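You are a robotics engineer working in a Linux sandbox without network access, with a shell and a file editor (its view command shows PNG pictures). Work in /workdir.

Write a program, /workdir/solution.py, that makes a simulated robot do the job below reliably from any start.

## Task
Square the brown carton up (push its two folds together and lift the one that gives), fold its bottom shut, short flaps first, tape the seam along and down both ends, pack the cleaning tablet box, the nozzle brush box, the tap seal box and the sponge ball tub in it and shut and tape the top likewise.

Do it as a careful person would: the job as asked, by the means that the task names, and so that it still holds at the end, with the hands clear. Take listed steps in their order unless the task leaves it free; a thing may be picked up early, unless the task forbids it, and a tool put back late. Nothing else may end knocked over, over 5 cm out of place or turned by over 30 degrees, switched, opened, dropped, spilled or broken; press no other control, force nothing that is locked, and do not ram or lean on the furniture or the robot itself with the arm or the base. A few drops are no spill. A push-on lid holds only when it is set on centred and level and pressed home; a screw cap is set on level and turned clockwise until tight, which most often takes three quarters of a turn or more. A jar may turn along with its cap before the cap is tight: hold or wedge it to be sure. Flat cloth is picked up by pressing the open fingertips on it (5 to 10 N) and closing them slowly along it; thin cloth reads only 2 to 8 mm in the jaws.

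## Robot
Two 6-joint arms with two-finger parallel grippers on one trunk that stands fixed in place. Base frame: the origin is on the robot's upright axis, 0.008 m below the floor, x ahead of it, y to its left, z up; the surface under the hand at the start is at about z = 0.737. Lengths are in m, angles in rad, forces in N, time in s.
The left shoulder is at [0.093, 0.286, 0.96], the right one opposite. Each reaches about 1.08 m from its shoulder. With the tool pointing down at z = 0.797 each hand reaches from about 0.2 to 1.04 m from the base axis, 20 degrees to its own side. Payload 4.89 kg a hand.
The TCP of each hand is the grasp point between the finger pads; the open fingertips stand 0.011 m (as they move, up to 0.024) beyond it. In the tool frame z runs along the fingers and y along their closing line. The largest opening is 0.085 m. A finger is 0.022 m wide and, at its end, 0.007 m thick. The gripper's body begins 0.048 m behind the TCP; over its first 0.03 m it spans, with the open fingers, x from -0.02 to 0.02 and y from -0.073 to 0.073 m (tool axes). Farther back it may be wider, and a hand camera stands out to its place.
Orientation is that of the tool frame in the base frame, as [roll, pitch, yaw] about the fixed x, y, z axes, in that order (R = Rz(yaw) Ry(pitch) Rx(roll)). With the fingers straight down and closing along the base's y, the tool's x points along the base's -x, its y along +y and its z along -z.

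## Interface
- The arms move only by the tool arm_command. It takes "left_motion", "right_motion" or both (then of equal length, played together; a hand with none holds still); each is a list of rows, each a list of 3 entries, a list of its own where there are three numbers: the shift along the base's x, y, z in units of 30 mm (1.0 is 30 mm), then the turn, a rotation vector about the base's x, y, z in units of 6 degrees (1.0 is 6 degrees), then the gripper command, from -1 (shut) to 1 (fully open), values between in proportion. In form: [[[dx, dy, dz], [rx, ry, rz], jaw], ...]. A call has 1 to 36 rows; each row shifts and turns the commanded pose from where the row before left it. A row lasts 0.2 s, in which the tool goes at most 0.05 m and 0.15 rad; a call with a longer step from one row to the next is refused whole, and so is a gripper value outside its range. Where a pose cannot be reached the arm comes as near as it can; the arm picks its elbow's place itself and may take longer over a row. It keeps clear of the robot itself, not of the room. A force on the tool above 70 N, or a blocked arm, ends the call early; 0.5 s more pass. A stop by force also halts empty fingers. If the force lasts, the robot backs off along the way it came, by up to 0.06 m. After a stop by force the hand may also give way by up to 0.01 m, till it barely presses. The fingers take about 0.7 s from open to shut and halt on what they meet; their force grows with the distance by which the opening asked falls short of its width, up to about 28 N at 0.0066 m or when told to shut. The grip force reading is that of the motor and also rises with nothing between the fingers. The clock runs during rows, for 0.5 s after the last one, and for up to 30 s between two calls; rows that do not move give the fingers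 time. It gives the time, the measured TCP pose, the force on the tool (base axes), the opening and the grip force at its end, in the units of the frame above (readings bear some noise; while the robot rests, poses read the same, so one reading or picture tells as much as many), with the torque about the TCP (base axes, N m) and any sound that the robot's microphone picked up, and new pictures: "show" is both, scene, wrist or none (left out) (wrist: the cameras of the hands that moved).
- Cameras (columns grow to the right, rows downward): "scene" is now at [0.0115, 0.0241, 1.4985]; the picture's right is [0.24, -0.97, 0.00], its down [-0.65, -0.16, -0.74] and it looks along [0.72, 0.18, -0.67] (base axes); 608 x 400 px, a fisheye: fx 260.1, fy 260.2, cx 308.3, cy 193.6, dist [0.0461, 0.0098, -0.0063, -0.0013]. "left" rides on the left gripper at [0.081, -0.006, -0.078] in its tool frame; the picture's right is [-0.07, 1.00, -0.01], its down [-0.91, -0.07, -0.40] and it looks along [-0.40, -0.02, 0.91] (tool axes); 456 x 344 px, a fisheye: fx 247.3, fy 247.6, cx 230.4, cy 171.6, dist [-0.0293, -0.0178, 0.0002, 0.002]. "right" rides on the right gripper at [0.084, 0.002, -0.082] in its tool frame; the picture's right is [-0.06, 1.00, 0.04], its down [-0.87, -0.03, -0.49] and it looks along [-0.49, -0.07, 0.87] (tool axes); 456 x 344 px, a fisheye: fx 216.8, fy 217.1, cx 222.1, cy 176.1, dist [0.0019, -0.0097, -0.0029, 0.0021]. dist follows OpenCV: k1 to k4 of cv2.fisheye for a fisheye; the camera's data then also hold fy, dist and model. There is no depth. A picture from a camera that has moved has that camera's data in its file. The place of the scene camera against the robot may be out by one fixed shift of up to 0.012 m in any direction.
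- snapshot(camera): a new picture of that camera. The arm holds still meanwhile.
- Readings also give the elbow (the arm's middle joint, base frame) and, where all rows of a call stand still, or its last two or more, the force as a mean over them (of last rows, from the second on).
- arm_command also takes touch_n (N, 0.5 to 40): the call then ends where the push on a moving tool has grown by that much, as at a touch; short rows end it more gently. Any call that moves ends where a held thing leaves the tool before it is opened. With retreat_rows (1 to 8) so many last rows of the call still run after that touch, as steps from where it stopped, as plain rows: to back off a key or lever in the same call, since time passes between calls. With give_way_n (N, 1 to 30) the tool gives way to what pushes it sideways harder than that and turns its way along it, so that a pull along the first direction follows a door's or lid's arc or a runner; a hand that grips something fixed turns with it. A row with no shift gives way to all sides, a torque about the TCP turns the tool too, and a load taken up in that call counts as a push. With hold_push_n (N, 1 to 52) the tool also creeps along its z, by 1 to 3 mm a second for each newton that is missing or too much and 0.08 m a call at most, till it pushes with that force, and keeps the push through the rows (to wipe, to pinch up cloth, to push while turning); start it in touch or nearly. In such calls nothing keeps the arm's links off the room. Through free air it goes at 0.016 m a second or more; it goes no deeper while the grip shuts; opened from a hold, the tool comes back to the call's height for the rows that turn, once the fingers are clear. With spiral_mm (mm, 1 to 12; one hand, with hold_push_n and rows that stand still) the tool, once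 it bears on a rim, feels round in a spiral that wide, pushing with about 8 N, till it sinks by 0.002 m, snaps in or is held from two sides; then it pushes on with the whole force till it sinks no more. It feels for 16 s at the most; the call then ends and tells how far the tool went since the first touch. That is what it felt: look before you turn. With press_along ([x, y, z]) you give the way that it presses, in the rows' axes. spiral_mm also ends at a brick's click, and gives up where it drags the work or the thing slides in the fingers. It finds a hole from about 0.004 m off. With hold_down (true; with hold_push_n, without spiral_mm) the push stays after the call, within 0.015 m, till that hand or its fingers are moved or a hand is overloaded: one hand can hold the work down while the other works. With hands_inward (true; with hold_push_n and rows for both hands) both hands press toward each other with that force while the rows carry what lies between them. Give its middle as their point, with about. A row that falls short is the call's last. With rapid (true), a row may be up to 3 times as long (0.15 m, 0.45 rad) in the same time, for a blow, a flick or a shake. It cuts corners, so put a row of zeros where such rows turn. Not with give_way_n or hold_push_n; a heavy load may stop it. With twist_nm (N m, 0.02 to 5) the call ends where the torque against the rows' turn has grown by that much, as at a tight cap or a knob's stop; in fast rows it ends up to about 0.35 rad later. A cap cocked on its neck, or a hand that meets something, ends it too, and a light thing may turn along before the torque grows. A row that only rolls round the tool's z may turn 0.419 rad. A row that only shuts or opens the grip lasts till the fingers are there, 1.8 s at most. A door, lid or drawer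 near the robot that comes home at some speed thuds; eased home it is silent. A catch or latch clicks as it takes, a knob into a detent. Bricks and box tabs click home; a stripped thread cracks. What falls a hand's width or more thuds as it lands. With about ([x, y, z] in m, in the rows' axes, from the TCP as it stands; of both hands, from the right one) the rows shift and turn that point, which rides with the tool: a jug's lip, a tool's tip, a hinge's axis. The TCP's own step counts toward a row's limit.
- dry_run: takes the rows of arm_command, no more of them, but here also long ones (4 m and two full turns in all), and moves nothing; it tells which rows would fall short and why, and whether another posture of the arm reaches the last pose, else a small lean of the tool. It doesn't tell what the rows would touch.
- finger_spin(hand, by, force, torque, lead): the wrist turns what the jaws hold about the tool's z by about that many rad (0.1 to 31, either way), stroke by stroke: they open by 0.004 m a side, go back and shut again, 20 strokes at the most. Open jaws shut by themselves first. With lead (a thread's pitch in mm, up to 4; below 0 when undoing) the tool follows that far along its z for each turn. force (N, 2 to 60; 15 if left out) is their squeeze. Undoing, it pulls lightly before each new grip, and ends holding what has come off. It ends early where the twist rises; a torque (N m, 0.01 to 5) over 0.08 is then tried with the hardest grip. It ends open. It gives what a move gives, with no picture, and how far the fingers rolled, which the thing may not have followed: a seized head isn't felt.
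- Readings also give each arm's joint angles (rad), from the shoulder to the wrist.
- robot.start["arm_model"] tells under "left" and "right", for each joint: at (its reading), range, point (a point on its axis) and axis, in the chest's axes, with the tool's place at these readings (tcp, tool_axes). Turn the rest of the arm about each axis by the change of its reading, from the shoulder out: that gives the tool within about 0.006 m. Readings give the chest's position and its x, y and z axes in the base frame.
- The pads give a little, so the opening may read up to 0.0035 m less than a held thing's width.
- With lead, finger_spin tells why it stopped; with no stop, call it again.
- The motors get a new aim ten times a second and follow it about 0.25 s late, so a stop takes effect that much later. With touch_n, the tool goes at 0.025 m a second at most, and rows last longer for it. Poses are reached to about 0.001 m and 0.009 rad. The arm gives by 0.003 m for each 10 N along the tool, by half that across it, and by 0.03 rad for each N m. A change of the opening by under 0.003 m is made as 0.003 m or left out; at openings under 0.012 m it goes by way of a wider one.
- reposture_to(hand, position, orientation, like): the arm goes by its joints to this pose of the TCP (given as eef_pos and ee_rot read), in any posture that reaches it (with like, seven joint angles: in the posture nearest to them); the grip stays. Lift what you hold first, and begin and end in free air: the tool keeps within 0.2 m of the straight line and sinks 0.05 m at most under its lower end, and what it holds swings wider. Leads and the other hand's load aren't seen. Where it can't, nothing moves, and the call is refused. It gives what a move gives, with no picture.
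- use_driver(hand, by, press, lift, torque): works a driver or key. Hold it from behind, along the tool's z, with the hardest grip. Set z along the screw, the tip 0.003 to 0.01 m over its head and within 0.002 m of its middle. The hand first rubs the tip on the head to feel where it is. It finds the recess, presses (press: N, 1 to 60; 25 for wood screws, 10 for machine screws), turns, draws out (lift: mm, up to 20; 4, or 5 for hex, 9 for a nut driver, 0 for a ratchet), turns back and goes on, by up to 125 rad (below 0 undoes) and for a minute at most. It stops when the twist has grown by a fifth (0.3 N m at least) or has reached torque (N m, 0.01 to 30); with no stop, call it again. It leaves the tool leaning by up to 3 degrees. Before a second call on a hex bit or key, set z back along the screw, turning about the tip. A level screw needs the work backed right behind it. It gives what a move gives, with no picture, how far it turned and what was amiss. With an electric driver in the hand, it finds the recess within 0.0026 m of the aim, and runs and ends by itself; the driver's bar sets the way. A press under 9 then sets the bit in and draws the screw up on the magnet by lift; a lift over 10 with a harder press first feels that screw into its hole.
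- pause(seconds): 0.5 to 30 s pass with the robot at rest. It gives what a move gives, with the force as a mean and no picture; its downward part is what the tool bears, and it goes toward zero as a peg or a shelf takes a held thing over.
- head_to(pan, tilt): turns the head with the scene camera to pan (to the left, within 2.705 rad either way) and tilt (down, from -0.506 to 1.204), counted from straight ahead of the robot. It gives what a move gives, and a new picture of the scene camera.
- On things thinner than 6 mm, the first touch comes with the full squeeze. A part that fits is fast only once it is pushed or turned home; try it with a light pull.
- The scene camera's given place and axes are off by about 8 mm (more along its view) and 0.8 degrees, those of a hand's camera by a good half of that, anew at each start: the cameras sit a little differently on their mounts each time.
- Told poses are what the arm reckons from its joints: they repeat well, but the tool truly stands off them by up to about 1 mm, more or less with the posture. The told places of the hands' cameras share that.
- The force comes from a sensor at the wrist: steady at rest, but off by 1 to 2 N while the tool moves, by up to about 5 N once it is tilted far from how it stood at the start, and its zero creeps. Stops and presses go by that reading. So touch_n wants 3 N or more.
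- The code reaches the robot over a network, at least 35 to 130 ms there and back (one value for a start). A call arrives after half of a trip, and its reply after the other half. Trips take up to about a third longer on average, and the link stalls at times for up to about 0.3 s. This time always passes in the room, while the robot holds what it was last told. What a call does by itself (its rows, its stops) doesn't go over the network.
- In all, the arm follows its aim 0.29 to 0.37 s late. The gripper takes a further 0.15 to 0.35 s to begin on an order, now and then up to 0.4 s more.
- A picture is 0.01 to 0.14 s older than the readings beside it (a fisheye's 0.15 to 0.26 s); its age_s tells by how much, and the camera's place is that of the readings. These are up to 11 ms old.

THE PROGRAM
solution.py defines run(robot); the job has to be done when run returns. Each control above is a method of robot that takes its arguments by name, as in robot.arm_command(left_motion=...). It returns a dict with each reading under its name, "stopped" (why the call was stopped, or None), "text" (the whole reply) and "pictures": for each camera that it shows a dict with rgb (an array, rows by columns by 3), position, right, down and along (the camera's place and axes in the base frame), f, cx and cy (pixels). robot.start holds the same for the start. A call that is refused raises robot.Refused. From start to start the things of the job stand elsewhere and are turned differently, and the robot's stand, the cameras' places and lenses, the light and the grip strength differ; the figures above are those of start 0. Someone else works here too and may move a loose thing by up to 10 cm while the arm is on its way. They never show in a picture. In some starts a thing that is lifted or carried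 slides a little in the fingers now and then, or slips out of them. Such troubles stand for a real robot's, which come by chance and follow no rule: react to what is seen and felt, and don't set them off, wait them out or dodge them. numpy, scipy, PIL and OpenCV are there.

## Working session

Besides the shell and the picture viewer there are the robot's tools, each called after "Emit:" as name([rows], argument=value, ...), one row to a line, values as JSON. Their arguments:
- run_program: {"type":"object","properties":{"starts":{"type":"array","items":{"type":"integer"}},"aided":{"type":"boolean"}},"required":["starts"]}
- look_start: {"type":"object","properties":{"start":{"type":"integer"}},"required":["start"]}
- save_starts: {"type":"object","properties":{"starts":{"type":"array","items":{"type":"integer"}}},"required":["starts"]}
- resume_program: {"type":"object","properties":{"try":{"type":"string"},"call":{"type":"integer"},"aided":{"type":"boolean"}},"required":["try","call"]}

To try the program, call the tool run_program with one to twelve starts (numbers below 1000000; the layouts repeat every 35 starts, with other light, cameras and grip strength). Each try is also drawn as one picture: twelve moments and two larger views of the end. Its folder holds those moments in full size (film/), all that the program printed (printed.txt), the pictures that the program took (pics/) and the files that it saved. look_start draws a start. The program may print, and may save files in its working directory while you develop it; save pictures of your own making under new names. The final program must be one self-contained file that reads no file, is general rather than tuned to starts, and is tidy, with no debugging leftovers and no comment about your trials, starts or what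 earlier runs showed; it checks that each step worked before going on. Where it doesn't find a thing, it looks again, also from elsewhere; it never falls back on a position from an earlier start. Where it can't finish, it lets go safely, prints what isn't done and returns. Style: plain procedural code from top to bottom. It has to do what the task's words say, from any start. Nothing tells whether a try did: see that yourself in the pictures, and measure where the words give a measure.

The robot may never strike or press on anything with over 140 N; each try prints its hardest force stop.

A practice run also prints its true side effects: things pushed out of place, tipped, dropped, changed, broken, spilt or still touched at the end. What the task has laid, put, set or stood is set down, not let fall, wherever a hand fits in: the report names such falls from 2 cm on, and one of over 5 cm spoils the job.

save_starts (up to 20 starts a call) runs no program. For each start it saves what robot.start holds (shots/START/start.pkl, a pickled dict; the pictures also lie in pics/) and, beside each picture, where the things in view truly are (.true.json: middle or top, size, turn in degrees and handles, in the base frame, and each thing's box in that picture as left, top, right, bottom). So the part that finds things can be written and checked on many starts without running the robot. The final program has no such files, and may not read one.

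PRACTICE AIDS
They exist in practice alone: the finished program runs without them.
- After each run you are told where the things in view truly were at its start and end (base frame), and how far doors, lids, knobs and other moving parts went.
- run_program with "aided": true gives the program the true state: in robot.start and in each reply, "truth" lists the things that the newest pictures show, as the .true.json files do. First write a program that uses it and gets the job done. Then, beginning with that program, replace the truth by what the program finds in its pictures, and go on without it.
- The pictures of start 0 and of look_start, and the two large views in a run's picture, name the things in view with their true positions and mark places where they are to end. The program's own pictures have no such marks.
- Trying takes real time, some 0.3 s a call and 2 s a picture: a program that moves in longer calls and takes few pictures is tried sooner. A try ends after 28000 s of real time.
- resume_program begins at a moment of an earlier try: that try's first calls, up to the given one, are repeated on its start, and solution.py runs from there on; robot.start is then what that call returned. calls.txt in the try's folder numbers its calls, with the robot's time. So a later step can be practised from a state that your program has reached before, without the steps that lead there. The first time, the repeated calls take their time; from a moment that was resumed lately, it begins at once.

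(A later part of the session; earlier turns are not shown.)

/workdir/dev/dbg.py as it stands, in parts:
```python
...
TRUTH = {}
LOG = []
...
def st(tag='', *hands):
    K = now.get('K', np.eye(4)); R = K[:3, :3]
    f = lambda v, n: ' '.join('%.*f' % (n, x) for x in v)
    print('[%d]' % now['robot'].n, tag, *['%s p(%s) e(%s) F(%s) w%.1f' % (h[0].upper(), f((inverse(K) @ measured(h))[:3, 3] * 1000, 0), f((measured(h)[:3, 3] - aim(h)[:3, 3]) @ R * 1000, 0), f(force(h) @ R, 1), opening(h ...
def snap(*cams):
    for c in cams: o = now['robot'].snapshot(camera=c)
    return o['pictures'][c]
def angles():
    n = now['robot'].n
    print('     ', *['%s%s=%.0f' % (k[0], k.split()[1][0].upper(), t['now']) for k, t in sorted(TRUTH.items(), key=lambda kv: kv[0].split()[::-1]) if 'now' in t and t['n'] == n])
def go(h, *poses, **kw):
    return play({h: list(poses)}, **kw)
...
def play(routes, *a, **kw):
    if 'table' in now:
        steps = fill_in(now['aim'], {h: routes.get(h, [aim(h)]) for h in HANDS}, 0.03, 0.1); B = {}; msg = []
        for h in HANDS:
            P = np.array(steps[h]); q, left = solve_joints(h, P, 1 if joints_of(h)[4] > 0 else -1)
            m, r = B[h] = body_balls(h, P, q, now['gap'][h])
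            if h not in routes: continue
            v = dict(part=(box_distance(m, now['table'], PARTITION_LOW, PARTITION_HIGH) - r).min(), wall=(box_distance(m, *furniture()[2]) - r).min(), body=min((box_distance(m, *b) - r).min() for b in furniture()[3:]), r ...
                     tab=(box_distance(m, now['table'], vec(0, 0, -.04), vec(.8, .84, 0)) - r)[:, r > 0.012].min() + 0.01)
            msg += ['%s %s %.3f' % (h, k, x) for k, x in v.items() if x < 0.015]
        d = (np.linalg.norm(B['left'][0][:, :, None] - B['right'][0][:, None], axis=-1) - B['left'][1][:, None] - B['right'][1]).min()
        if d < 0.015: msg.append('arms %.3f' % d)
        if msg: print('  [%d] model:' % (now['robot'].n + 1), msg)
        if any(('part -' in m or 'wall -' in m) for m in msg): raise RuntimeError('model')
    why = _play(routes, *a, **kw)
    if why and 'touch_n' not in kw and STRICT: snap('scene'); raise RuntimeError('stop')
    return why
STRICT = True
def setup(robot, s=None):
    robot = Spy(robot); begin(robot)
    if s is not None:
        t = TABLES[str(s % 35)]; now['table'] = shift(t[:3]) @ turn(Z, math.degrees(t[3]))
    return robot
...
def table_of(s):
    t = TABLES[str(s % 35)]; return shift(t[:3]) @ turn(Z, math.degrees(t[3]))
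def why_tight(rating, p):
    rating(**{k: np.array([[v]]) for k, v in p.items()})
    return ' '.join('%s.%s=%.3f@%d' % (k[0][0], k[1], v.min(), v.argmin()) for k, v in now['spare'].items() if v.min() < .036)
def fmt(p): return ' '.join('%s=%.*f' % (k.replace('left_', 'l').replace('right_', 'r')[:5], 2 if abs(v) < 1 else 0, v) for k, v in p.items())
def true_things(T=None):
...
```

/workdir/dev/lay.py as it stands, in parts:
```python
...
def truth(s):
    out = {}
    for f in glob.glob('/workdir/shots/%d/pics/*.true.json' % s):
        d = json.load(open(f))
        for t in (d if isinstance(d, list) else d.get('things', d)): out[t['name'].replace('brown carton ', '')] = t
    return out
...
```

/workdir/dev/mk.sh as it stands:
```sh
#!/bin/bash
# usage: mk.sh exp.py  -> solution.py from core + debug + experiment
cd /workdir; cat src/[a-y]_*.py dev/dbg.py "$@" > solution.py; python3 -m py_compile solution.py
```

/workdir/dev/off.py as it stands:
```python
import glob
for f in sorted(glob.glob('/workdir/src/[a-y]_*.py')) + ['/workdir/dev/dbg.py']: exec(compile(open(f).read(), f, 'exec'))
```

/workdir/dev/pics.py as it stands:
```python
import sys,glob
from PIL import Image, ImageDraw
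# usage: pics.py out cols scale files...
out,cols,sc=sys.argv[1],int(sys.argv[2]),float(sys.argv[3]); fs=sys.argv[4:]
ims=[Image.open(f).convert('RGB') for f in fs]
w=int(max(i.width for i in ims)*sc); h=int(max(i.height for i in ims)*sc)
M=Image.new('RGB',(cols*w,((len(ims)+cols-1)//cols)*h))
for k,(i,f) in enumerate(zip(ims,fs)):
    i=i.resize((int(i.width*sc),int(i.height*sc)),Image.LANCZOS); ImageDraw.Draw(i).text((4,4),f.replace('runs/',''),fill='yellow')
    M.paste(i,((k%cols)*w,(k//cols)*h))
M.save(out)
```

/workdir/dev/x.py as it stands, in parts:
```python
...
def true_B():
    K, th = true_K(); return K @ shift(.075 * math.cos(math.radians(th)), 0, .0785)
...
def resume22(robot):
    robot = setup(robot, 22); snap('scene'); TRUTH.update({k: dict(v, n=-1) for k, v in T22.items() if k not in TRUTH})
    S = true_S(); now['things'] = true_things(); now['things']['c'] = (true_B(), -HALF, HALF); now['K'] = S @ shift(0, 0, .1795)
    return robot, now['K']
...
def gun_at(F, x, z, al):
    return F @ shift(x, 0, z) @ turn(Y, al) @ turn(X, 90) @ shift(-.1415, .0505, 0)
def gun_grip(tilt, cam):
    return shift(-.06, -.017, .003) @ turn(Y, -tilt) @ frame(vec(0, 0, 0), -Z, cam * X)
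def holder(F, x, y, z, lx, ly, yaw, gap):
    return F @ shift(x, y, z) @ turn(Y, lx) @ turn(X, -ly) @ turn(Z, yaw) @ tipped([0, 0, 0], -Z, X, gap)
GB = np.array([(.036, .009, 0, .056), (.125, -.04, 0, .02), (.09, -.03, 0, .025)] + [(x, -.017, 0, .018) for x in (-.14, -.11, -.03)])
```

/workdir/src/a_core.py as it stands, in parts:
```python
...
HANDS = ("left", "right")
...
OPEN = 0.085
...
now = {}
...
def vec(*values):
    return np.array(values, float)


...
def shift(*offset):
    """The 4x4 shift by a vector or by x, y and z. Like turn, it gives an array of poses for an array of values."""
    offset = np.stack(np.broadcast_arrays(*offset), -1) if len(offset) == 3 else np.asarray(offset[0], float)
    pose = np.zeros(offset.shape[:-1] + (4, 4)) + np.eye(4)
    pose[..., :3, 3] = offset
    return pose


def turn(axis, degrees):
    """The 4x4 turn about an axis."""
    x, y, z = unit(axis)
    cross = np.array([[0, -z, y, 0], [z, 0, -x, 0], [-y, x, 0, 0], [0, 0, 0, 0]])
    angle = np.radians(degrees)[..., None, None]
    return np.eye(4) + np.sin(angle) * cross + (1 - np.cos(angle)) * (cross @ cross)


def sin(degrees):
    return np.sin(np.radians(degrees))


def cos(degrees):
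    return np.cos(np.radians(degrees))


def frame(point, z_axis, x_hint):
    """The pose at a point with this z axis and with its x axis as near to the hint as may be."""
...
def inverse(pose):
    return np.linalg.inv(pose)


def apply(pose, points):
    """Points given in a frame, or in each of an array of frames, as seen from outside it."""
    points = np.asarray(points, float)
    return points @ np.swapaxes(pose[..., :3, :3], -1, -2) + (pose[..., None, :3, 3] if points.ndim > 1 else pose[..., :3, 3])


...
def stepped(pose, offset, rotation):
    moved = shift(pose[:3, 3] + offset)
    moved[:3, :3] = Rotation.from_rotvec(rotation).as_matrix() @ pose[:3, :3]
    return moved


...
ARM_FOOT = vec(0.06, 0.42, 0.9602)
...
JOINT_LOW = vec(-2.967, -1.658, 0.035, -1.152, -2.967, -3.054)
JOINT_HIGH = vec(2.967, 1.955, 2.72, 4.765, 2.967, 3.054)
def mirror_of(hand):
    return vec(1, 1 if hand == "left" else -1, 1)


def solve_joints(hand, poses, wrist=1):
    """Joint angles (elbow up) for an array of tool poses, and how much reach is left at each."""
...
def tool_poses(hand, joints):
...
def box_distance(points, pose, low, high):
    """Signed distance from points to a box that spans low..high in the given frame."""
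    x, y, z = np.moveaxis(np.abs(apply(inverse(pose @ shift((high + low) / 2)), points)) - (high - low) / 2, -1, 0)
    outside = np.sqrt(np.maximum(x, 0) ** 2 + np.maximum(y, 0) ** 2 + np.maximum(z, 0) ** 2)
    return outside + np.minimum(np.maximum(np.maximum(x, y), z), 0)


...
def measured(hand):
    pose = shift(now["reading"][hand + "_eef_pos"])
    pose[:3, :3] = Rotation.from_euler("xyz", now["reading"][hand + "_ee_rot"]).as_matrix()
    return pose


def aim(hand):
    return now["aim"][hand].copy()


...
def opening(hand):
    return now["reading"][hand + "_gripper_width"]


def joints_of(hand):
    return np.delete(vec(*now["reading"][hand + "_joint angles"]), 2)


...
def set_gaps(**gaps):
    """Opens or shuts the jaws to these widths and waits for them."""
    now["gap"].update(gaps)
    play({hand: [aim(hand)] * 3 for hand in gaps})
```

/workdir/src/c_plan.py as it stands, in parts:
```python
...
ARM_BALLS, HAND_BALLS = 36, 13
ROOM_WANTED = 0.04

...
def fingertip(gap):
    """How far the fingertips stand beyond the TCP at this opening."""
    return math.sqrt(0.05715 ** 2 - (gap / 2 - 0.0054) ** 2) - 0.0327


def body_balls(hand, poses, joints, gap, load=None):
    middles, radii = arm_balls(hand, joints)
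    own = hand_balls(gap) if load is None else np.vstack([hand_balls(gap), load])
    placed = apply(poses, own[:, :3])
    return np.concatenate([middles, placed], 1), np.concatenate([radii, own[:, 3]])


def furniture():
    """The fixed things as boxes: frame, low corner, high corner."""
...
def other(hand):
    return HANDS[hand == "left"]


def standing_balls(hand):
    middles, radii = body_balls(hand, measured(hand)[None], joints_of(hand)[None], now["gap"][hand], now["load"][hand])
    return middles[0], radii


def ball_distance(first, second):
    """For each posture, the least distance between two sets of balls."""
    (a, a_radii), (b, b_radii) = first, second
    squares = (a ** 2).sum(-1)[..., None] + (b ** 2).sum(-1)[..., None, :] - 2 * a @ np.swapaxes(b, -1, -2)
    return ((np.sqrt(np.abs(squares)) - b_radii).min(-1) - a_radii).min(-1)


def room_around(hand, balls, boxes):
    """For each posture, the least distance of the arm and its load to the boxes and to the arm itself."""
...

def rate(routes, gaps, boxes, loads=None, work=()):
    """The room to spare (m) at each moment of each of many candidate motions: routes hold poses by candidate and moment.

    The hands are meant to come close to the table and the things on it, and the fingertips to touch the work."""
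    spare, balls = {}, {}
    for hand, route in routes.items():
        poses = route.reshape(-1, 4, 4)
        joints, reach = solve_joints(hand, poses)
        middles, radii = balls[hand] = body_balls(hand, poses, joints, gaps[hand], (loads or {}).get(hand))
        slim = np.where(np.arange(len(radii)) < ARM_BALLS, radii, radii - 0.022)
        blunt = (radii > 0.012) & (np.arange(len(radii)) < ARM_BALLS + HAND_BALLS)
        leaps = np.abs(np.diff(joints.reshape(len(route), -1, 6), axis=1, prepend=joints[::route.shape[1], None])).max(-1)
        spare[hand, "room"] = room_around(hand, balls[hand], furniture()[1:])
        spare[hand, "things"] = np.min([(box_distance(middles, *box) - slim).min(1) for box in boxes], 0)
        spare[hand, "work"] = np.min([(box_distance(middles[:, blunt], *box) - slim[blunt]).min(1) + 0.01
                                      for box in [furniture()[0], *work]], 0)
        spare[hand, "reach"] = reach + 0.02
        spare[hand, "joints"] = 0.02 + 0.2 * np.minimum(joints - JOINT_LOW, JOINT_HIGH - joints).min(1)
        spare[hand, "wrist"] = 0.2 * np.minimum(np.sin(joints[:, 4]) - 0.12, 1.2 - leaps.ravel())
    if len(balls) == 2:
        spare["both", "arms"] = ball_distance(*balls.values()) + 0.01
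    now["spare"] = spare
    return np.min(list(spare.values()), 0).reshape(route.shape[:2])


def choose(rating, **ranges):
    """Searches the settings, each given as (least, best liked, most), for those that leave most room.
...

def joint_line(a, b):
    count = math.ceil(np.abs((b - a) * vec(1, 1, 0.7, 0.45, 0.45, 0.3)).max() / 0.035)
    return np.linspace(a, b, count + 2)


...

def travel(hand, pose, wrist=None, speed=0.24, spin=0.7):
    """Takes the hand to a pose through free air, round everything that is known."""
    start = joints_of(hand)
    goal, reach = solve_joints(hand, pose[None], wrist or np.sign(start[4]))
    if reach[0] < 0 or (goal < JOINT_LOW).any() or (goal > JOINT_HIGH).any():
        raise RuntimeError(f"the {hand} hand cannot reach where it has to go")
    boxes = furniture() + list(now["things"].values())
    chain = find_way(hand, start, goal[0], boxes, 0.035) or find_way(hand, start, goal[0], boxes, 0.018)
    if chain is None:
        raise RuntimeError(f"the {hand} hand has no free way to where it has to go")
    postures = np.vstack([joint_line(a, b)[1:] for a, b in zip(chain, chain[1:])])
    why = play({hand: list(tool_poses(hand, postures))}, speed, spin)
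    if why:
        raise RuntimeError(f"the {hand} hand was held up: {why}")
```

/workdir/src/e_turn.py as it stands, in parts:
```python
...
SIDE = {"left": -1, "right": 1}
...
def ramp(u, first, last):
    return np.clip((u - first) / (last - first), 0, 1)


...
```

View /workdir/dev/v.png

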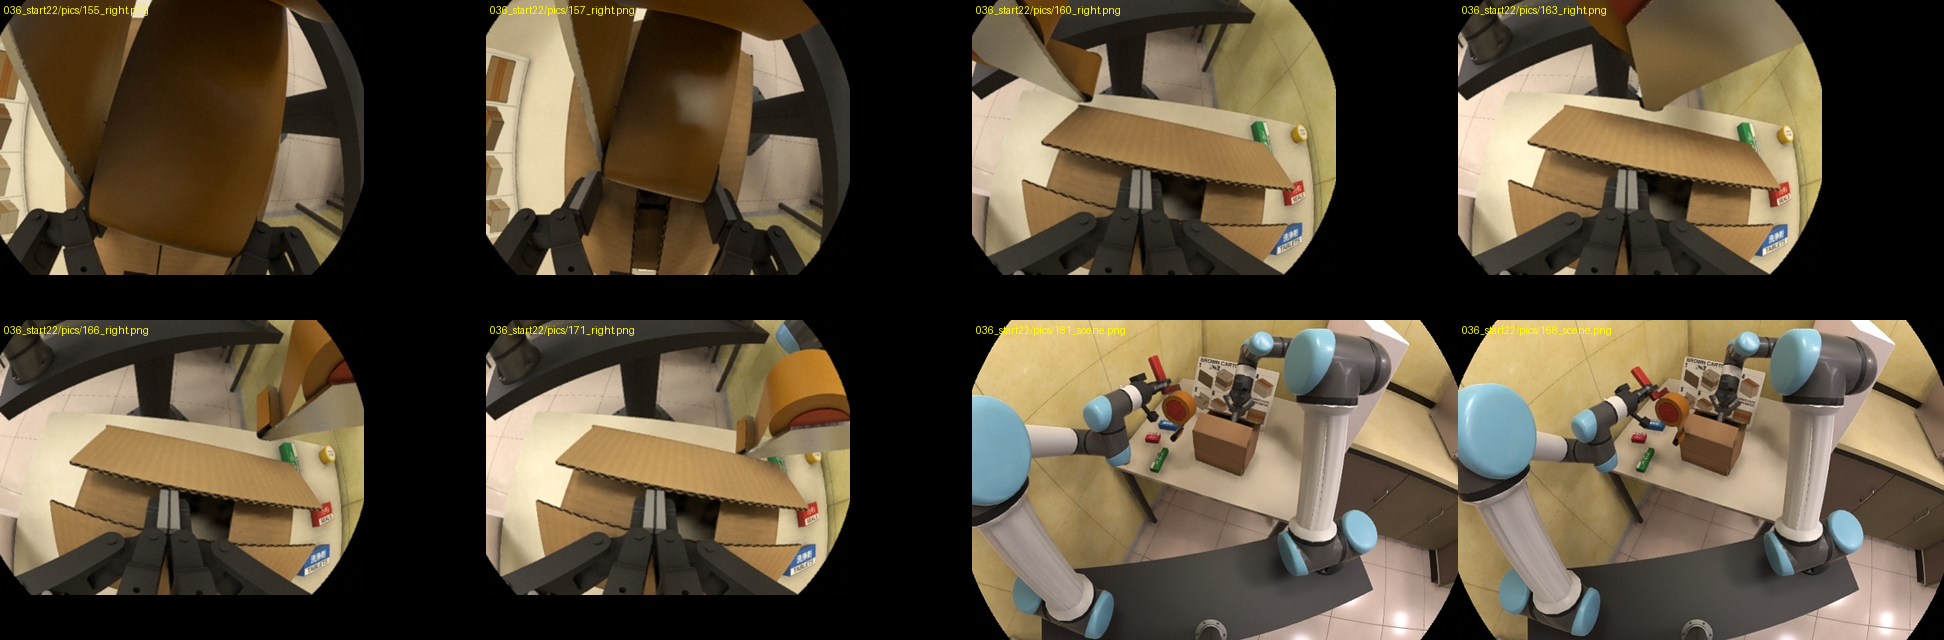

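```bash
cd /workdir && export OMP_NUM_THREADS=1 && python3 - <<'E'
s=open('dev/dbg.py').read()
s=s.replace("body_balls(h, P, q, now['gap'][h])","body_balls(h, P, q, now['gap'][h], now['load'][h])").replace("if why and 'touch_n' not in kw and STRICT:","if (why and 'touch_n' not in kw and 'held thing' not in why or 'leant' in now['reading']['text']) and STRICT:")
open('dev/dbg.py','w').write(s)
E
cat > dev/e4.py <<'E'
def run(robot):
    robot, F = resume22(robot); grip = shift(-.003, -.0012, -.003) @ gun_grip(15.8, 1); now['gap'].update(left=0, right=.07); now['things'].pop('gun'); now['things'].pop('handle')
    now['things']['c'] = box = (F, vec(-.1135, -.0785, -.18), vec(.1135, .0785, 0))
    load = now['load']['left'] = np.c_[apply(inverse(grip), GB[:, :3]), GB[:, 3]]; th = [v for k, v in now['things'].items() if k != 'c']
    def r1(hx, lx, yaw):
        return rate(dict(left=gun_at(F, vec(.12, .07) + 0 * lx, .012, vec(90, 90)) @ grip, right=holder(F, hx + vec(0, 0), 0, 0, lx, 0, 180 * (yaw > 0), .07)), dict(left=.022, right=.07), th, dict(left=load), [box])
    p1, m = choose(r1, hx=(-.09, -.05, 0), lx=(-55, -20, 0), yaw=(-1, -1, -.5)); print(m, fmt(p1), why_tight(r1, p1))
    def r2(hx, lx, ly, yaw):
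        return rate(dict(left=gun_at(F, vec(.07, 0, -.06, -.125) + 0 * lx, .012, vec(90, 75, 60, 48)) @ grip, right=holder(F, hx + np.zeros(4), .058, 0, lx, ly, yaw, 0)), dict(left=.022, right=0), th, dict(left=load), [box])
    p2, m = choose(r2, hx=(-.09, 0, .09), lx=(-45, 0, 45), ly=(0, 30, 60), yaw=(-200, 90, 200)); print(m, fmt(p2), why_tight(r2, p2))
    go('right', *[holder(F, -.061, 0, -.005, a, 0, 0, .07) @ shift(.011, 0, 0) for a in np.linspace(-20, p1['lx'], 4)], speed=.05)
    def g(*P, speed=.05, **k):
        play(dict(left=[gun_at(F, *p) @ grip for p in P]), speed=speed, **k); snap('scene'); st(np.array(P[-1]), 'left'); t = TRUTH['red tape gun']
        print('      gun', np.round(apply(inverse(measured('left') @ inverse(grip)), t['centre']) * 1000), t['tilt'], 'box', np.round((inverse(F) @ true_B())[:3, 3] * 1000))
    arc = lambda x, A, r, al: [(x + rr * cos(a), -.002 + rr * sin(a), al) for a, rr in zip(A, np.linspace(*r, len(A)))]
    g((.135, -.045, 90)); g((.118, -.045, 90)); g((.118, -.01, 90)); g(*arc(.1115, [0, 30, 60, 90], (.009, .011), 90)); g((.07, .009, 90)); snap('right'); angles()
    H = lambda z: holder(F, p2['hx'], .058, z + .006, p2['lx'], p2['ly'], p2['yaw'], 0)
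    now['gap']['right'] = .08; go('right', shift(0, 0, .03) @ aim('right')); snap('right'); angles(); now['gap']['right'] = 0
    travel('right', H(.03)); go('right', H(-.008), speed=.05); snap('right'); st('side')
    g((0, .009, 75)); snap('right'); g((-.105, .009, 48)); snap('right'); g(*arc(-.1115, [90, 120, 150, 180], (.011, .010), 48)); g((-.1215, -.045, 48)); snap('right')
    for al in (54, 60, 68): g((-.1215, -.045, al))
    g((-.15, -.045, 68)); g((-.17, 0, 68)); snap('right')
E
dev/mk.sh dev/x.py dev/e4.py
```

```text
(no output)
```

Emit:
resume_program(try="035_start22", call=108, aided=true)

```text
start 22: the program crashed; ended at 285 s after 12 calls; force stops 0; side effects: parcel back bottom is still touched; parcel front bottom is still touched; parcel gun is still touched; picture: runs/037_start22/film.png
truly, at the start (base frame, m): brown carton middle [0.558, -0.098, 0.73], turned -117.0 degrees; cleaning tablet box middle [0.842, 0.036, 0.745], turned 64.0 degrees; brown carton inside top [0.518, -0.078, 0.807], turned -117.0 degrees; nozzle brush box middle [0.618, 0.096, 0.742], turned 154.0 degrees; tap seal box middle [0.765, 0.122, 0.742], turned 70.0 degrees; sponge ball tub middle [0.654, 0.258, 0.745], turned -111.0 degrees; brown carton back top flap middle [0.569, -0.272, 0.739], turned to 0.0 degrees (shut 90.0, open 0.0); brown carton front top flap middle [0.637, -0.138, 0.73], turned to 0.0 degrees (shut 90.0, open 0.0); brown carton left top flap middle [0.65, -0.105, 0.737], turned to 0.0 degrees (shut 90.0, open 0.0); brown carton back wall middle [0.49, -0.232, 0.739], turned to 178.0 degrees (shut 90.0, open 0.0); brown carton left wall middle [0.574, -0.067, 0.737], turned to 2.0 degrees (shut 90.0, open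 0.0); brown carton back bottom flap middle [0.411, -0.192, 0.739], turned to 0.0 degrees (shut 90.0, open 0.0); brown carton front bottom flap middle [0.479, -0.058, 0.73], turned to 0.0 degrees (shut 90.0, open 0.0); brown carton left bottom flap middle [0.498, -0.028, 0.737], turned to 0.0 degrees (shut 90.0, open 0.0); carton leaflet middle [0.908, -0.309, 0.861], turned -123.0 degrees; red tape gun middle [0.48, -0.425, 0.757], turned -30.0 degrees
truly, at the end (base frame, m): brown carton middle [0.452, -0.145, 0.855], turned -119.0 degrees; cleaning tablet box middle [0.842, 0.036, 0.745], turned 64.0 degrees; brown carton inside top [0.519, -0.182, 0.899], turned -119.0 degrees; nozzle brush box middle [0.618, 0.096, 0.742], turned 154.0 degrees; brown carton left bottom flap middle [0.556, -0.118, 0.896], turned to 98.0 degrees (shut 90.0, open 0.0); brown carton back bottom flap middle [0.553, -0.201, 0.905], turned to 90.8 degrees (shut 90.0, open 0.0); brown carton front bottom flap middle [0.486, -0.163, 0.905], turned to 90.8 degrees (shut 90.0, open 0.0); red tape gun middle [0.459, -0.283, 1.054], turned 69.0 degrees; brown carton left wall middle [0.574, -0.085, 0.855], turned to 90.1 degrees (shut 90.0, open 0.0); brown carton back wall middle [0.587, -0.22, 0.855], turned to 89.9 degrees (shut 90.0, open 0.0); brown carton right bottom flap middle [0.483, -0.247, 0.896], turned to 98.4 degrees (shut 90.0, open 0.0); brown carton right wall middle [0.465, -0.28, 0.855], turned to 90.1 degrees (shut 90.0, open 0.0); brown carton front top flap middle [0.453, -0.145, 0.766], turned to 0.4 degrees (shut 90.0, open 0.0); brown carton right top flap middle [0.465, -0.28, 0.77], turned to 0.0 degrees (shut 90.0, open 0.0); carton leaflet middle [0.908,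 -0.309, 0.861], turned -123.0 degrees
truly, parts that move: brown carton back top flap turns from 90 (shut) to 0 (open) degrees: 0 at the start, 0 to 0 on the way, 0 at the end; brown carton front top flap turns from 90 (shut) to 0 (open) degrees: 0 at the start, 0 to 0.4 on the way, 0.4 at the end; brown carton left top flap turns from 90 (shut) to 0 (open) degrees: 0 at the start, 0 to 0 on the way, 0 at the end; brown carton back wall turns from 90 (shut) to 0 (open) degrees: 178 at the start, 89.9 to 178 on the way, 89.9 at the end; brown carton left wall turns from 90 (shut) to 0 (open) degrees: 2 at the start, 2 to 90.1 on the way, 90.1 at the end; brown carton back bottom flap turns from 90 (shut) to 0 (open) degrees: 0 at the start, 0 to 90.8 on the way, 90.8 at the end; brown carton front bottom flap turns from 90 (shut) to 0 (open) degrees: 0 at the start, 0 to 90.8 on the way, 90.8 at the end; brown carton left bottom flap turns from 90 (shut) to 0 (open) degrees: 0 at the start, 0 to 98 on the way, 98 at the end
0.004041610034118586 hx=-0.09 lx=-21 yaw=-1.00 b.arms=0.004@1
0.04033231247725545 hx=-0.00 lx=0.25 ly=32 yaw=98 
[4] [ 0.135 -0.045 90.   ] L p(168 -0 159) e(0 -0 -1) F(-1.6 0.2 -6.5) w22.1
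      gun [-1. -0. -0.] 90 box [  0.   0. -53.]
  [5] ['heard: rip']
[6] [ 0.118 -0.045 90.   ] L p(152 -1 160) e(1 -1 0) F(3.0 0.6 -6.3) w22.1
      gun [-0. -0. -1.] 90 box [  0.   0. -53.]
[8] [ 0.118 -0.01  90.   ] L p(152 -0 194) e(1 -0 -0) F(2.2 -0.2 -6.7) w22.1
      gun [-1.  0. -0.] 90 box [ -0.   0. -53.]
  [9] model: ['arms 0.003']
[10] [ 0.1115  0.009  90.    ] L p(145 0 214) e(1 0 0) F(-0.5 0.3 -5.0) w22.1
      gun [-1.  1. -1.] 90 box [  0.   0. -53.]
  [11] model: ['arms -0.022']
  [11] ['the right forearm leant on something, up to 54 N', 'heard: rip']
Traceback (most recent call last):
  File "solution.py", line 764, in run
    g((.135, -.045, 90)); g((.118, -.045, 90)); g((.118, -.01, 90)); g(*arc(.1115, [0, 30, 60, 90], (.009, .011), 90)); g((.07, .009, 90)); snap('right'); angles()
                                                                                                                        ~^^^^^^^^^^^^^^^^^
  File "solution.py", line 761, in g
    play(dict(left=[gun_at(F, *p) @ grip for p in P]), speed=speed, **k); snap('scene'); st(np.array(P[-1]), 'left'); t = TRUTH['red tape gun']
    ~~~~^^^^^^^^^^^^^^^^^^^^^^^^^^^^^^^^^^^^^^^^^^^^^^^^^^^^^^^^^^^^^^^^
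  File "solution.py", line 631, in play
    if (why and 'touch_n' not in kw and 'held thing' not in why or 'leant' in now['reading']['text']) and STRICT: snap('scene'); raise RuntimeError('stop')
                                                                                                                                 ^^^^^^^^^^^^^^^^^^^^^^^^^^
RuntimeError: stop
```

```bash
cd /workdir && d=$(ls -dt runs/* | head -1); python3 dev/pics.py dev/v.png 4 0.8 $(ls $d/pics/*right.png | tail -7) $(ls $d/pics/*scene.png | tail -1); tail -1 $d/calls.txt; head -12 $d/printed.txt
```

```text
120 284.8 s snapshot
0.004041610034118586 hx=-0.09 lx=-21 yaw=-1.00 b.arms=0.004@1
0.04033231247725545 hx=-0.00 lx=0.25 ly=32 yaw=98 
[4] [ 0.135 -0.045 90.   ] L p(168 -0 159) e(0 -0 -1) F(-1.6 0.2 -6.5) w22.1
      gun [-1. -0. -0.] 90 box [  0.   0. -53.]
  [5] ['heard: rip']
[6] [ 0.118 -0.045 90.   ] L p(152 -1 160) e(1 -1 0) F(3.0 0.6 -6.3) w22.1
      gun [-0. -0. -1.] 90 box [  0.   0. -53.]
[8] [ 0.118 -0.01  90.   ] L p(152 -0 194) e(1 -0 -0) F(2.2 -0.2 -6.7) w22.1
      gun [-1.  0. -0.] 90 box [ -0.   0. -53.]
  [9] model: ['arms 0.003']
[10] [ 0.1115  0.009  90.    ] L p(145 0 214) e(1 0 0) F(-0.5 0.3 -5.0) w22.1
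      gun [-1.  1. -1.] 90 box [  0.   0. -53.]ls: cannot access 'runs/037_start22/pics/*right.png': No such file or directory
```

View /workdir/dev/v.png

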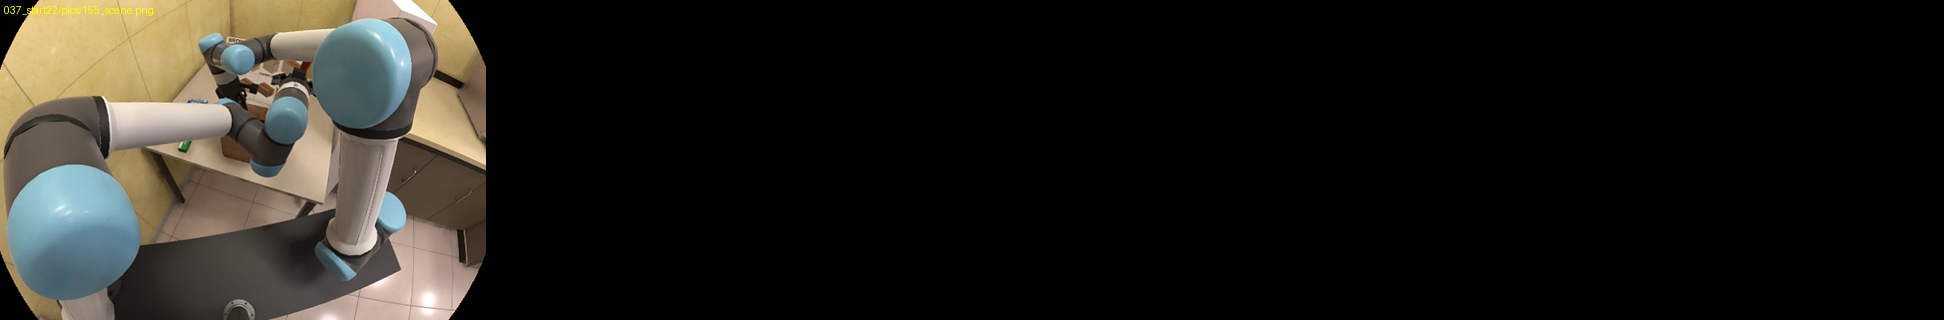

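```bash
cd /workdir && export OMP_NUM_THREADS=1 OPENBLAS_NUM_THREADS=1
cat > dev/t4.py <<'E'
exec(open('/workdir/dev/off.py').read())
import sys; sys.path.insert(0,'dev'); from lay import truth
from multiprocessing import Pool
def wall(hand,out,clock,rock):
    e=.011*np.sign(rock)
    return turn(X,clock)@shift(SIDE[hand]*(.0785+out),0,0)@frame((0,0,0),-SIDE[hand]*X,-Z)@shift(-e,0,0)@turn(Y,rock)@shift(e,0,-fingertip(.06))
YAWS=(-135,-120,-105,-90,-75)
def job(s):
  T=now['table']=table_of(s); th=[v for k,v in true_things(truth(s)).items()]; out=''
  for mode in ('q','h'):
   for sg in (1,-1):
    out+=' |'
    for yaw0 in YAWS:
     ms=[]
     for (h0,h1,ro) in (((.11,.1135,90),(.1135,.07,90)) if mode=='q' else ((.105,.075,180),)):
      u=np.r_[0,.3,1:3.1:(.5 if mode=='q' else .25),3.7,4]; over=ramp(u,1,3); air=ramp(u,.3,1)-ramp(u,3,3.7); o=np.r_[.02,0*u[2:],.02]
      def rating(ax,ay,az,aw,lc,l0,l1,rc,r0,r1):
        B=T@shift(.13+ax*air,.40+ay*air,h0+(az-h0)*ramp(u,0,1)+(h1-az)*ramp(u,3,4))@turn(Z,yaw0+aw*air)@turn(X,sg*ro*(over-.5))
        return rate(dict(left=B@wall('left',o,lc,l0+(l1-l0)*over),right=B@wall('right',o,rc,r0+(r1-r0)*over)),dict(left=.06,right=.06),th)
      c=(-40,0,60) if mode=='q' else (-120,0,120); r=(-35,50,65)
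      p,m=choose(rating,ax=(-.2,0,.1),ay=(-.15,0,.15),az=(.17,.18,.32),aw=(-40,0,60),lc=c,l0=r,l1=r,rc=(-180,0,180),r0=r,r1=r); ms.append(m)
     out+=' %4d'%(1000*min(ms))
  return '%2d'%s+out
with Pool(2) as P:
    for r in P.imap(job,(22,0,5,13,29,19,3,11)): print(r)
E
time python3 dev/t4.py
```

```text
22 |  -36    3   29   41   33 |  -36    4   29   40   31 |  -53  -57  -50  -16    5 |  -31  -40  -49  -52  -19
 0 | -105  -39  -31  -14  -10 |  -41  -54  -31    4    1 |  -74   -5   18   40   28 |  -71  -29   18    5  -44
 5 |    5    7   40   13    7 |    4   11   35   25    8 |   28   40   20   40   41 |    1   43  -41  -43  -41
13 | -112 -115  -41  -16   -7 | -110 -117   -7    1    0 | -138  -76  -52   20  -37 | -143  -75   -9  -53  -42
29 |  -14   -8   21   -2  -23 |  -30   -8   23  -12  -12 |   34   40   30   45    9 |   39  -41   24   -9  -27
19 |  -28  -10   -6   -7  -19 |  -12  -11    0    4   -6 |  -22  -10   27   32    1 |   26  -39   24  -50  -14
 3 |  -90  -28  -30  -16   -4 |  -92  -29  -30    7    3 |  -56   10   20  -31   25 |  -54   10   20  -45  -43
11 | -159  -97  -23  -17  -13 |  -88 -137  -26    5   -1 | -118  -63   13   18    3 | -127  -65    6  -48  -51
real	2m34.174s
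user	4m24.350s
sys	0m36.711s
```

```bash
cd /workdir && export OMP_NUM_THREADS=1 OPENBLAS_NUM_THREADS=1
mv src/e_turn.py dev/old_turn.py && python3 - <<'E'
s=open('src/c_plan.py').read()
a=s.index('def rate('); b=s.index('def joint_line')
s=s[:a]+'''def rate(routes, gaps, loads=None, work=(), wrists=None):
    """The room to spare (m) at each moment of many candidate motions; routes hold the poses by candidate and moment.

    A hand may come closer to the things on the table than its arm, and its fingertips may touch table and work."""
    spare, balls = {}, {}
    shape = np.broadcast_shapes(*[route.shape[:-2] for route in routes.values()])
    work = [(np.broadcast_to(pose, shape + (4, 4)).reshape(-1, 4, 4), low, high) for pose, low, high in work]
    for hand, route in routes.items():
        poses = np.broadcast_to(route, shape + (4, 4)).reshape(-1, 4, 4)
        wrist = np.broadcast_to((wrists or {}).get(hand, 1), shape)
        joints, reach = solve_joints(hand, poses, wrist.ravel())
        middles, radii = balls[hand] = body_balls(hand, poses, joints, gaps[hand], (loads or {}).get(hand))
        slim = np.where(np.arange(len(radii)) < ARM_BALLS, radii - 0.01, radii - 0.025)
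        blunt = (radii > 0.012) & (np.arange(len(radii)) < ARM_BALLS + HAND_BALLS)
        spare[hand, "room"] = room_around(hand, balls[hand], furniture()[1:])
        spare[hand, "things"] = np.min([(box_distance(middles, *box) - slim).min(1) for box in now["things"].values()], 0)
        spare[hand, "work"] = np.min([(box_distance(middles[:, blunt], *box) - slim[blunt]).min(1) + 0.01
                                      for box in [furniture()[0], *work]], 0)
        spare[hand, "reach"] = reach + 0.02
        spare[hand, "joints"] = 0.015 + 0.2 * np.minimum(joints - JOINT_LOW, JOINT_HIGH - joints).min(1)
        spare[hand, "wrist"] = 0.2 * np.abs(np.sin(joints[:, 4])) - 0.025
        leaps = np.abs(np.diff(joints.reshape(shape + (6,)), axis=1, prepend=joints[::shape[1], None])).max(-1)
        spare[hand, "leaps"] = 0.2 * (2 - leaps.ravel())
    if len(balls) == 2:
        spare["both", "arms"] = ball_distance(*balls.values()) + 0.005
    now["spare"] = now.get("spare", [])[-5:] + [spare]
    return np.min(list(spare.values()), 0).reshape(shape)


def choose(what, rating, **ranges):
    """Searches for the settings that leave most room. Each is (least, best liked, most), or EITHER for a sign.

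    The rating takes each setting as a column of candidates."""
    low, liked, high = np.array(list(ranges.values()), float).T
    signs = np.array([span is EITHER for span in ranges.values()])
    chance = np.random.default_rng(0)

    def judge(tries):
        tries = np.where(signs, np.where(tries < 0, -1, 1), np.clip(tries, low, high))
        spare = rating(**{name: tries[:, [k]] for k, name in enumerate(ranges)})
        short = np.maximum(ROOM_WANTED - spare, 0)
        return tries, short.max(1) + short.mean(1) + 0.003 * (((tries - liked) / (high - low)) ** 2).sum(1), spare.min(1)

    tries, costs, spare = judge(np.vstack([liked, chance.uniform(low, high, (70 * len(low), len(low)))]))
    for _ in range(5 + len(low)):
        best = costs.argsort()[:20]
        tries, costs, spare = tries[best], costs[best], spare[best]
        parent, a, b = chance.integers(0, [[10], [20], [20]], (3, 80))
        new = judge(tries[parent] + 0.55 * (tries[a] - tries[b]) + chance.normal(0, 0.03, (80, len(low))) * (high - low))
        tries, costs, spare = (np.concatenate(pair) for pair in zip((tries, costs, spare), new))
    if spare[costs.argmin()] < ROOM_NEEDED:
        raise RuntimeError(f"there is no room to {what}")
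    return dict(zip(ranges, tries[costs.argmin()]))


'''+s[b:]
s=s.replace("ROOM_WANTED = 0.04","ROOM_WANTED, ROOM_NEEDED = 0.04, 0.01\nEITHER = (-1, 1, 1)")
a=s.index("    postures = np.vstack(")
s=s[:a]+'''    postures = np.vstack([joint_line(a, b)[1:] for a, b in zip(chain, chain[1:])])
    straight = np.abs(postures[:, 4]) < 0.2
    for part in np.split(postures, np.flatnonzero(np.diff(straight)) + 1):
        poses = tool_poses(hand, part)
        why = play({hand: poses}, speed, spin) if abs(part[0, 4]) >= 0.2 else go_by_joints(hand, poses[-1], part[-1])
        if why:
            raise RuntimeError(f"the {hand} hand was held up: {why}")


def go_by_joints(hand, pose, joints):
    """Passes a straight wrist, where a pose does not tell the posture."""
    now["reading"] = now["robot"].reposture_to(
        hand=hand, position=pose[:3, 3].tolist(), orientation=Rotation.from_matrix(pose[:3, :3]).as_euler("xyz").tolist(),
        like=np.insert(joints, 2, 0).tolist())
    now["aim"][hand] = measured(hand) if now["reading"]["stopped"] else pose
    return now["reading"]["stopped"]
'''
s=s.replace("def travel(hand, pose, wrist=None,","def travel(hand, pose, wrist=1,").replace("wrist or np.sign(start[4])","wrist")
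open('src/c_plan.py','w').write(s)
s=open('dev/dbg.py').read()
a=s.index('def why_tight'); b=s.index('def fmt')
s=s[:a]+'''_choose = choose; NEED = ROOM_NEEDED; ROOM_NEEDED = -9; QUIET = .036
def choose(what, rating, **ranges):
    t = time.time(); p = _choose(what, rating, **ranges); now['spare'] = []
    m = rating(**{k: np.array([[v]]) for k, v in p.items()}).min(); LOG.append((what, m))
    if m < QUIET: print('  plan %s %.3f (%.0fs)' % (what, m, time.time() - t), fmt(p), '|', ' '.join('%d%s.%s=%.3f@%d' % (i, k[0][0], k[1], v.min(), v.argmin()) for i, sp in enumerate(now['spare']) for k, v in sp.items() if v.min() < min(.036, m + .008)))
    if m < NEED: raise RuntimeError('no room to ' + what)
    return p
'''+s[b:]
open('dev/dbg.py','w').write(s)
E
cat > src/e_turn.py <<'E'


# ---------------------------------------------------------------- turning the carton
# Carton frame: the origin is its middle, x runs along its length, y to the top flaps and z to the back wall.
# Stand frame: the origin is on the table under the standing carton, x runs along its length to the right and z up.

LENGTH, WIDTH, HEIGHT, FLAP, BOARD = 0.22, 0.15, 0.101, 0.075, 0.0035
HALF = vec(LENGTH / 2 + BOARD, HEIGHT / 2 + FLAP, WIDTH / 2 + BOARD)
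SHUT = HEIGHT / 2 + BOARD
SIDE = {"left": -1, "right": 1}


def balls_for(pose, low, high, radius):
    """A grid of balls that fills a box."""
    steps = [np.linspace(a + radius * 0.7, b - radius * 0.7, math.ceil((b - a) / radius / 2.6)) for a, b in zip(low, high)]
    middles = np.stack(np.meshgrid(*steps), -1).reshape(-1, 3)
    return np.column_stack([apply(pose, middles), np.full(len(middles), radius)])


def park(hand):
    """Takes a hand that is not needed out of the other's way."""
    def pose(azimuth, radius, height):
        return (shift(ARM_FOOT * mirror_of(hand)) @ turn(Z, SIDE[hand] * azimuth) @ shift(radius, 0, height)
                @ frame((0, 0, 0), -Z, SIDE[hand] * Y))

    bench = (now["table"], vec(-0.1, 0.2, 0), vec(0.4, 0.65, 0.5))
    travel(hand, pose(**choose("park", lambda **settings: rate({hand: pose(**settings)}, now["gap"], work=[bench]),
                               azimuth=(-60, -10, 75), radius=(0.33, 0.36, 0.5), height=(0.05, 0.2, 0.4))))


def carry_by_flap(hand, grip, start, goal, extent, wrists):
    """Lifts the carton, which the hand holds by a flap, and sets it down in another pose."""
    del now["things"]["carton"]
    now["load"][hand] = balls_for(inverse(grip), *extent, 0.025)
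    play({hand: [shift(0, 0, 0.05) @ start @ grip]}, speed=0.1)
    travel(hand, shift(0, 0, 0.05) @ goal @ grip, wrists[1], speed=0.2, spin=0.6)
    play({hand: [goal @ grip]}, speed=0.05)
    now["load"][hand] = None
    set_gaps(**{hand: 0.03})
    play({hand: [goal @ grip @ shift(0, 0, -0.06)]}, speed=0.08)
    now["things"]["carton"] = (goal, *extent)


def stand_bottom_up(lying, stand):
    """Takes the lying carton by the upper one of its long bottom flaps and stands it on its top flaps."""
    def poses(along, slant, camera, about, **_):
        grip = (shift(along, 0.006 - HALF[1], WIDTH / 2 + BOARD / 2) @ turn(Z, slant) @ frame((0, 0, 0), Y, X)
                @ turn(Z, 90 - 90 * camera))
        return grip, stand @ turn(Z, 90 - 90 * about) @ shift(0, 0, HALF[1]) @ turn(X, -90)

    def rating(side, first, last, **settings):
        grip, goal = poses(**settings)
        left, right = (np.hstack([rate({hand: place @ grip @ shift(0, 0, vec(-0.06, 0))}, {hand: 0.04}, wrists={hand: wrist})
                                  for place, wrist in ((lying, first), (goal, last))]) for hand in HANDS)
        return np.where(side < 0, left, right)

    now["things"].pop("carton", None)
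    chosen = choose("stand the carton up", rating, side=EITHER, first=EITHER, last=EITHER, camera=EITHER, about=EITHER,
                    along=(-0.05, 0, 0.05), slant=(-50, 0, 50))
    hand, (grip, goal) = HANDS[int(chosen["side"] > 0)], poses(**chosen)
    now["things"]["carton"] = (lying, -HALF, HALF)
    park(other(hand))
    now["gap"][hand] = 0.04
    travel(hand, lying @ grip @ shift(0, 0, -0.06), chosen["first"])
    play({hand: [lying @ grip]}, speed=0.08)
    set_gaps(**{hand: 0})
    carry_by_flap(hand, grip, lying, goal, (-HALF, HALF), (chosen["first"], chosen["last"]))
E
cat > src/f_fold.py <<'E'


# ---------------------------------------------------------------- folding
# Lid frame: the stand frame raised to the outer face of the shut flaps.

def fingertips_at(point, lean_x, lean_y, spin, gap=0.0):
    """The hand with its fingertips at a point (a shift), its wrist leaning along x and y and its camera at spin from x."""
    return point @ turn(X, -lean_y) @ turn(Y, lean_x) @ turn(Z, spin) @ frame((0, 0, 0), -Z, X) @ shift(0, 0, -fingertip(gap))


def fold_pair(lid, long, angle, seconds):
    """Folds two opposite flaps at once, so that their pushes cancel, and holds them until the creases have set."""
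    hinge, depth = (WIDTH / 2, BOARD) if long else (LENGTH / 2, 2 * BOARD)
    angles = np.r_[0, 0, np.linspace(0, angle, 7), angle - 30, angle - 60, angle - 60]
    off = BOARD + np.r_[0.022, 0.022, np.zeros(8), 0.005, 0.005]
    rise = np.r_[0.045, np.zeros(10), 0.085 - 0.058 * cos(angle - 60)]
    folded = np.minimum(angles / 90, 1)

    def routes(swap, **leans):
        poses = {}
        for hand, side in SIDE.items():
            out = side * swap * (Y if long else X)
            first_x, last_x, first_y, last_y, spin = (leans[hand + part] for part in ("_x0", "_x1", "_y0", "_y1", "_spin"))
            pose = fingertips_at(np.eye(4), side * (first_x + (last_x - first_x) * folded),
                                 first_y + (last_y - first_y) * folded, spin + 90 - 90 * side)
            normal = np.outer(cos(angles), out) + np.outer(sin(angles), Z)
            corner = np.abs((normal[:, None] @ pose[..., :3, :2])[..., 0, :]) @ vec(0.011, 0.007)
            point = np.outer(hinge - 0.058 * sin(angles), out) + np.outer(0.058 * cos(angles) - depth + rise, Z)
            poses[hand] = lid @ shift(point + (off + corner)[..., None] * normal) @ pose
        return poses

    standing = [] if long else [(lid, vec(-LENGTH / 2, y - BOARD / 2, -0.1), vec(LENGTH / 2, y + BOARD / 2, FLAP - BOARD))
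                                for y in (-WIDTH / 2 - BOARD / 2, WIDTH / 2 + BOARD / 2)]
    spans = {"_x0": (-15, 15, 35), "_x1": (-15, 15, 35), "_y0": (-20, 0, 20), "_y1": (-25, 0, 25), "_spin": (-100, 0, 100)}
    carton = now["things"].pop("carton")
    now["gap"].update(left=0, right=0)
    poses = routes(**choose("fold the flaps", lambda **settings: rate(routes(**settings), now["gap"], work=standing), swap=EITHER,
                            **{hand + part: span for hand in HANDS for part, span in spans.items()}))
    now["things"]["carton"] = carton
    travel_both({hand: route[0] for hand, route in poses.items()})
    play({hand: route[1:9] for hand, route in poses.items()}, speed=0.07)
    now["robot"].pause(seconds=seconds)
    play({hand: route[9:] for hand, route in poses.items()}, speed=0.07)


def travel_both(goals):
    """Takes both hands to their poses, first the one whose goal the other arm is farther from."""
    def room(hand):
        joints, _ = solve_joints(hand, goals[hand][None])
        return ball_distance(body_balls(hand, goals[hand][None], joints, now["gap"][hand]), standing_balls(other(hand)))[0]

    first = max(HANDS, key=room)
    if room(first) < 0.025:
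        park(other(first))
    travel(first, goals[first])
    travel(other(first), goals[other(first)])
E
cat > dev/fake.py <<'E'
exec(open('/workdir/dev/off.py').read())
import sys, io, contextlib, traceback; sys.path.insert(0,'/workdir/dev'); from lay import truth
from multiprocessing import Pool
class Fake:
    Refused = RuntimeError
    def __init__(s, n):
        s.start = pickle.load(open('/workdir/shots/%d/start.pkl' % n, 'rb')); s.o = {k: v for k, v in s.start.items() if k != 'pictures'}; s.o.update(text='', stopped=None); s.rows = 0
        s.P = {}
        for h in HANDS: s.P[h] = shift(s.o[h + '_eef_pos']); s.P[h][:3, :3] = Rotation.from_euler('xyz', s.o[h + '_ee_rot']).as_matrix()
    def put(s, h, like=None):
        q0 = np.delete(like if like is not None else s.o[h + '_joint angles'], 2)
        q = min((solve_joints(h, s.P[h][None], w)[0][0] for w in (1, -1)), key=lambda q: np.abs(q - q0).max())
        if np.abs(q - q0).max() > .8: print('  JUMP', h, q - q0)
        s.o.update({h + '_eef_pos': s.P[h][:3, 3].tolist(), h + '_ee_rot': Rotation.from_matrix(s.P[h][:3, :3]).as_euler('xyz').tolist(), h + '_joint angles': np.insert(q, 2, 0).tolist()})
    def arm_command(s, **k):
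        for h in HANDS:
            for d, r, j in k.get(h + '_motion', []):
                s.P[h] = stepped(s.P[h], vec(*d) * .03, np.radians(vec(*r) * 6)); s.put(h); s.o[h + '_gripper_width'] = (j + 1) / 2 * OPEN
        s.rows += len(k.get('left_motion') or k.get('right_motion'))
        return dict(s.o)
    def reposture_to(s, hand, position, orientation, like):
        s.P[hand] = shift(position); s.P[hand][:3, :3] = Rotation.from_euler('xyz', orientation).as_matrix(); s.put(hand, like); return dict(s.o)
    def pause(s, **k): return dict(s.o)
def fake(s):
    robot = setup(Fake(s), s); T = truth(s); now['things'] = true_things(T); LOG.clear(); return robot, T
def _job(s):
    buf = io.StringIO(); t = time.time()
    with contextlib.redirect_stdout(buf):
        try: JOB(*fake(s), s)
        except RuntimeError as e: print('  FAIL', e, [f.name + ':%d' % f.lineno for f in traceback.extract_tb(e.__traceback__)][1:])
    return '%2d %s (%.0fs)\n' % (s, ' '.join('%d' % (1000 * min(m, .04)) for w, m in LOG), time.time() - t) + buf.getvalue()
def sweep(job):
    global JOB; JOB = job
    with Pool(2) as P:
        for r in P.imap(_job, [int(a) for a in sys.argv[1:]] or range(35)): print(r, end='', flush=True)
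E
cat > dev/t5.py <<'E'
exec(open('/workdir/dev/fake.py').read())
QUIET=.028
def job(robot,T,s):
    tb=now['table']; S=tb@shift(.125,.42,0)@turn(Z,-40)
    stand_bottom_up(tb@shift(.14,.38,.0785)@turn(Z,-90),S)
    fold_pair(S@shift(0,0,.1795),False,130,8); fold_pair(S@shift(0,0,.1795),True,95,8)
sweep(job)
E
time python3 dev/t5.py 22 0 5 13 29 19 3 11
```

```text
multiprocessing.pool.RemoteTraceback: 
"""
Traceback (most recent call last):
  File "<string>", line 29, in _job
  File "/workdir/dev/t5.py", line 6, in job
    fold_pair(S@shift(0,0,.1795),False,130,8); fold_pair(S@shift(0,0,.1795),True,95,8)
    ~~~~~~~~~^^^^^^^^^^^^^^^^^^^^^^^^^^^^^^^^
  File "/workdir/src/f_fold.py", line 37, in fold_pair
    poses = routes(**choose("fold the flaps", lambda **settings: rate(routes(**settings), now["gap"], work=standing), swap=EITHER,
                     ~~~~~~^^^^^^^^^^^^^^^^^^^^^^^^^^^^^^^^^^^^^^^^^^^^^^^^^^^^^^^^^^^^^^^^^^^^^^^^^^^^^^^^^^^^^^^^^^^^^^^^^^^^^^^
  File "/workdir/dev/dbg.py", line 94, in choose
    t = time.time(); p = _choose(what, rating, **ranges); now['spare'] = []
                         ~~~~~~~^^^^^^^^^^^^^^^^^^^^^^^^
  File "/workdir/src/c_plan.py", line 115, in choose
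    tries, costs, spare = judge(np.vstack([liked, chance.uniform(low, high, (70 * len(low), len(low)))]))
                          ~~~~~^^^^^^^^^^^^^^^^^^^^^^^^^^^^^^^^^^^^^^^^^^^^^^^^^^^^^^^^^^^^^^^^^^^^^^^^^^
  File "/workdir/src/c_plan.py", line 111, in judge
    spare = rating(**{name: tries[:, [k]] for k, name in enumerate(ranges)})
  File "/workdir/src/f_fold.py", line 37, in <lambda>
    poses = routes(**choose("fold the flaps", lambda **settings: rate(routes(**settings), now["gap"], work=standing), swap=EITHER,
                                                                      ~~~~~~^^^^^^^^^^^^
  File "/workdir/src/f_fold.py", line 26, in routes
    normal = np.outer(cos(angles), out) + np.outer(sin(angles), Z)
             ~~~~~~~~~~~~~~~~~~~~~~~~~~~^~~~~~~~~~~~~~~~~~~~~~~~~~
ValueError: operands could not be broadcast together with shapes (12,2313) (12,3) 
"""

The above exception was the direct cause of the following exception:

Traceback (most recent call last):
  File "/workdir/dev/t5.py", line 7, in <module>
    sweep(job)
    ~~~~~^^^^^
  File "<string>", line 35, in sweep
ValueError: operands could not be broadcast together with shapes (12,2313) (12,3) 

real	0m1.612s
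user	0m1.828s
sys	0m0.241s
```

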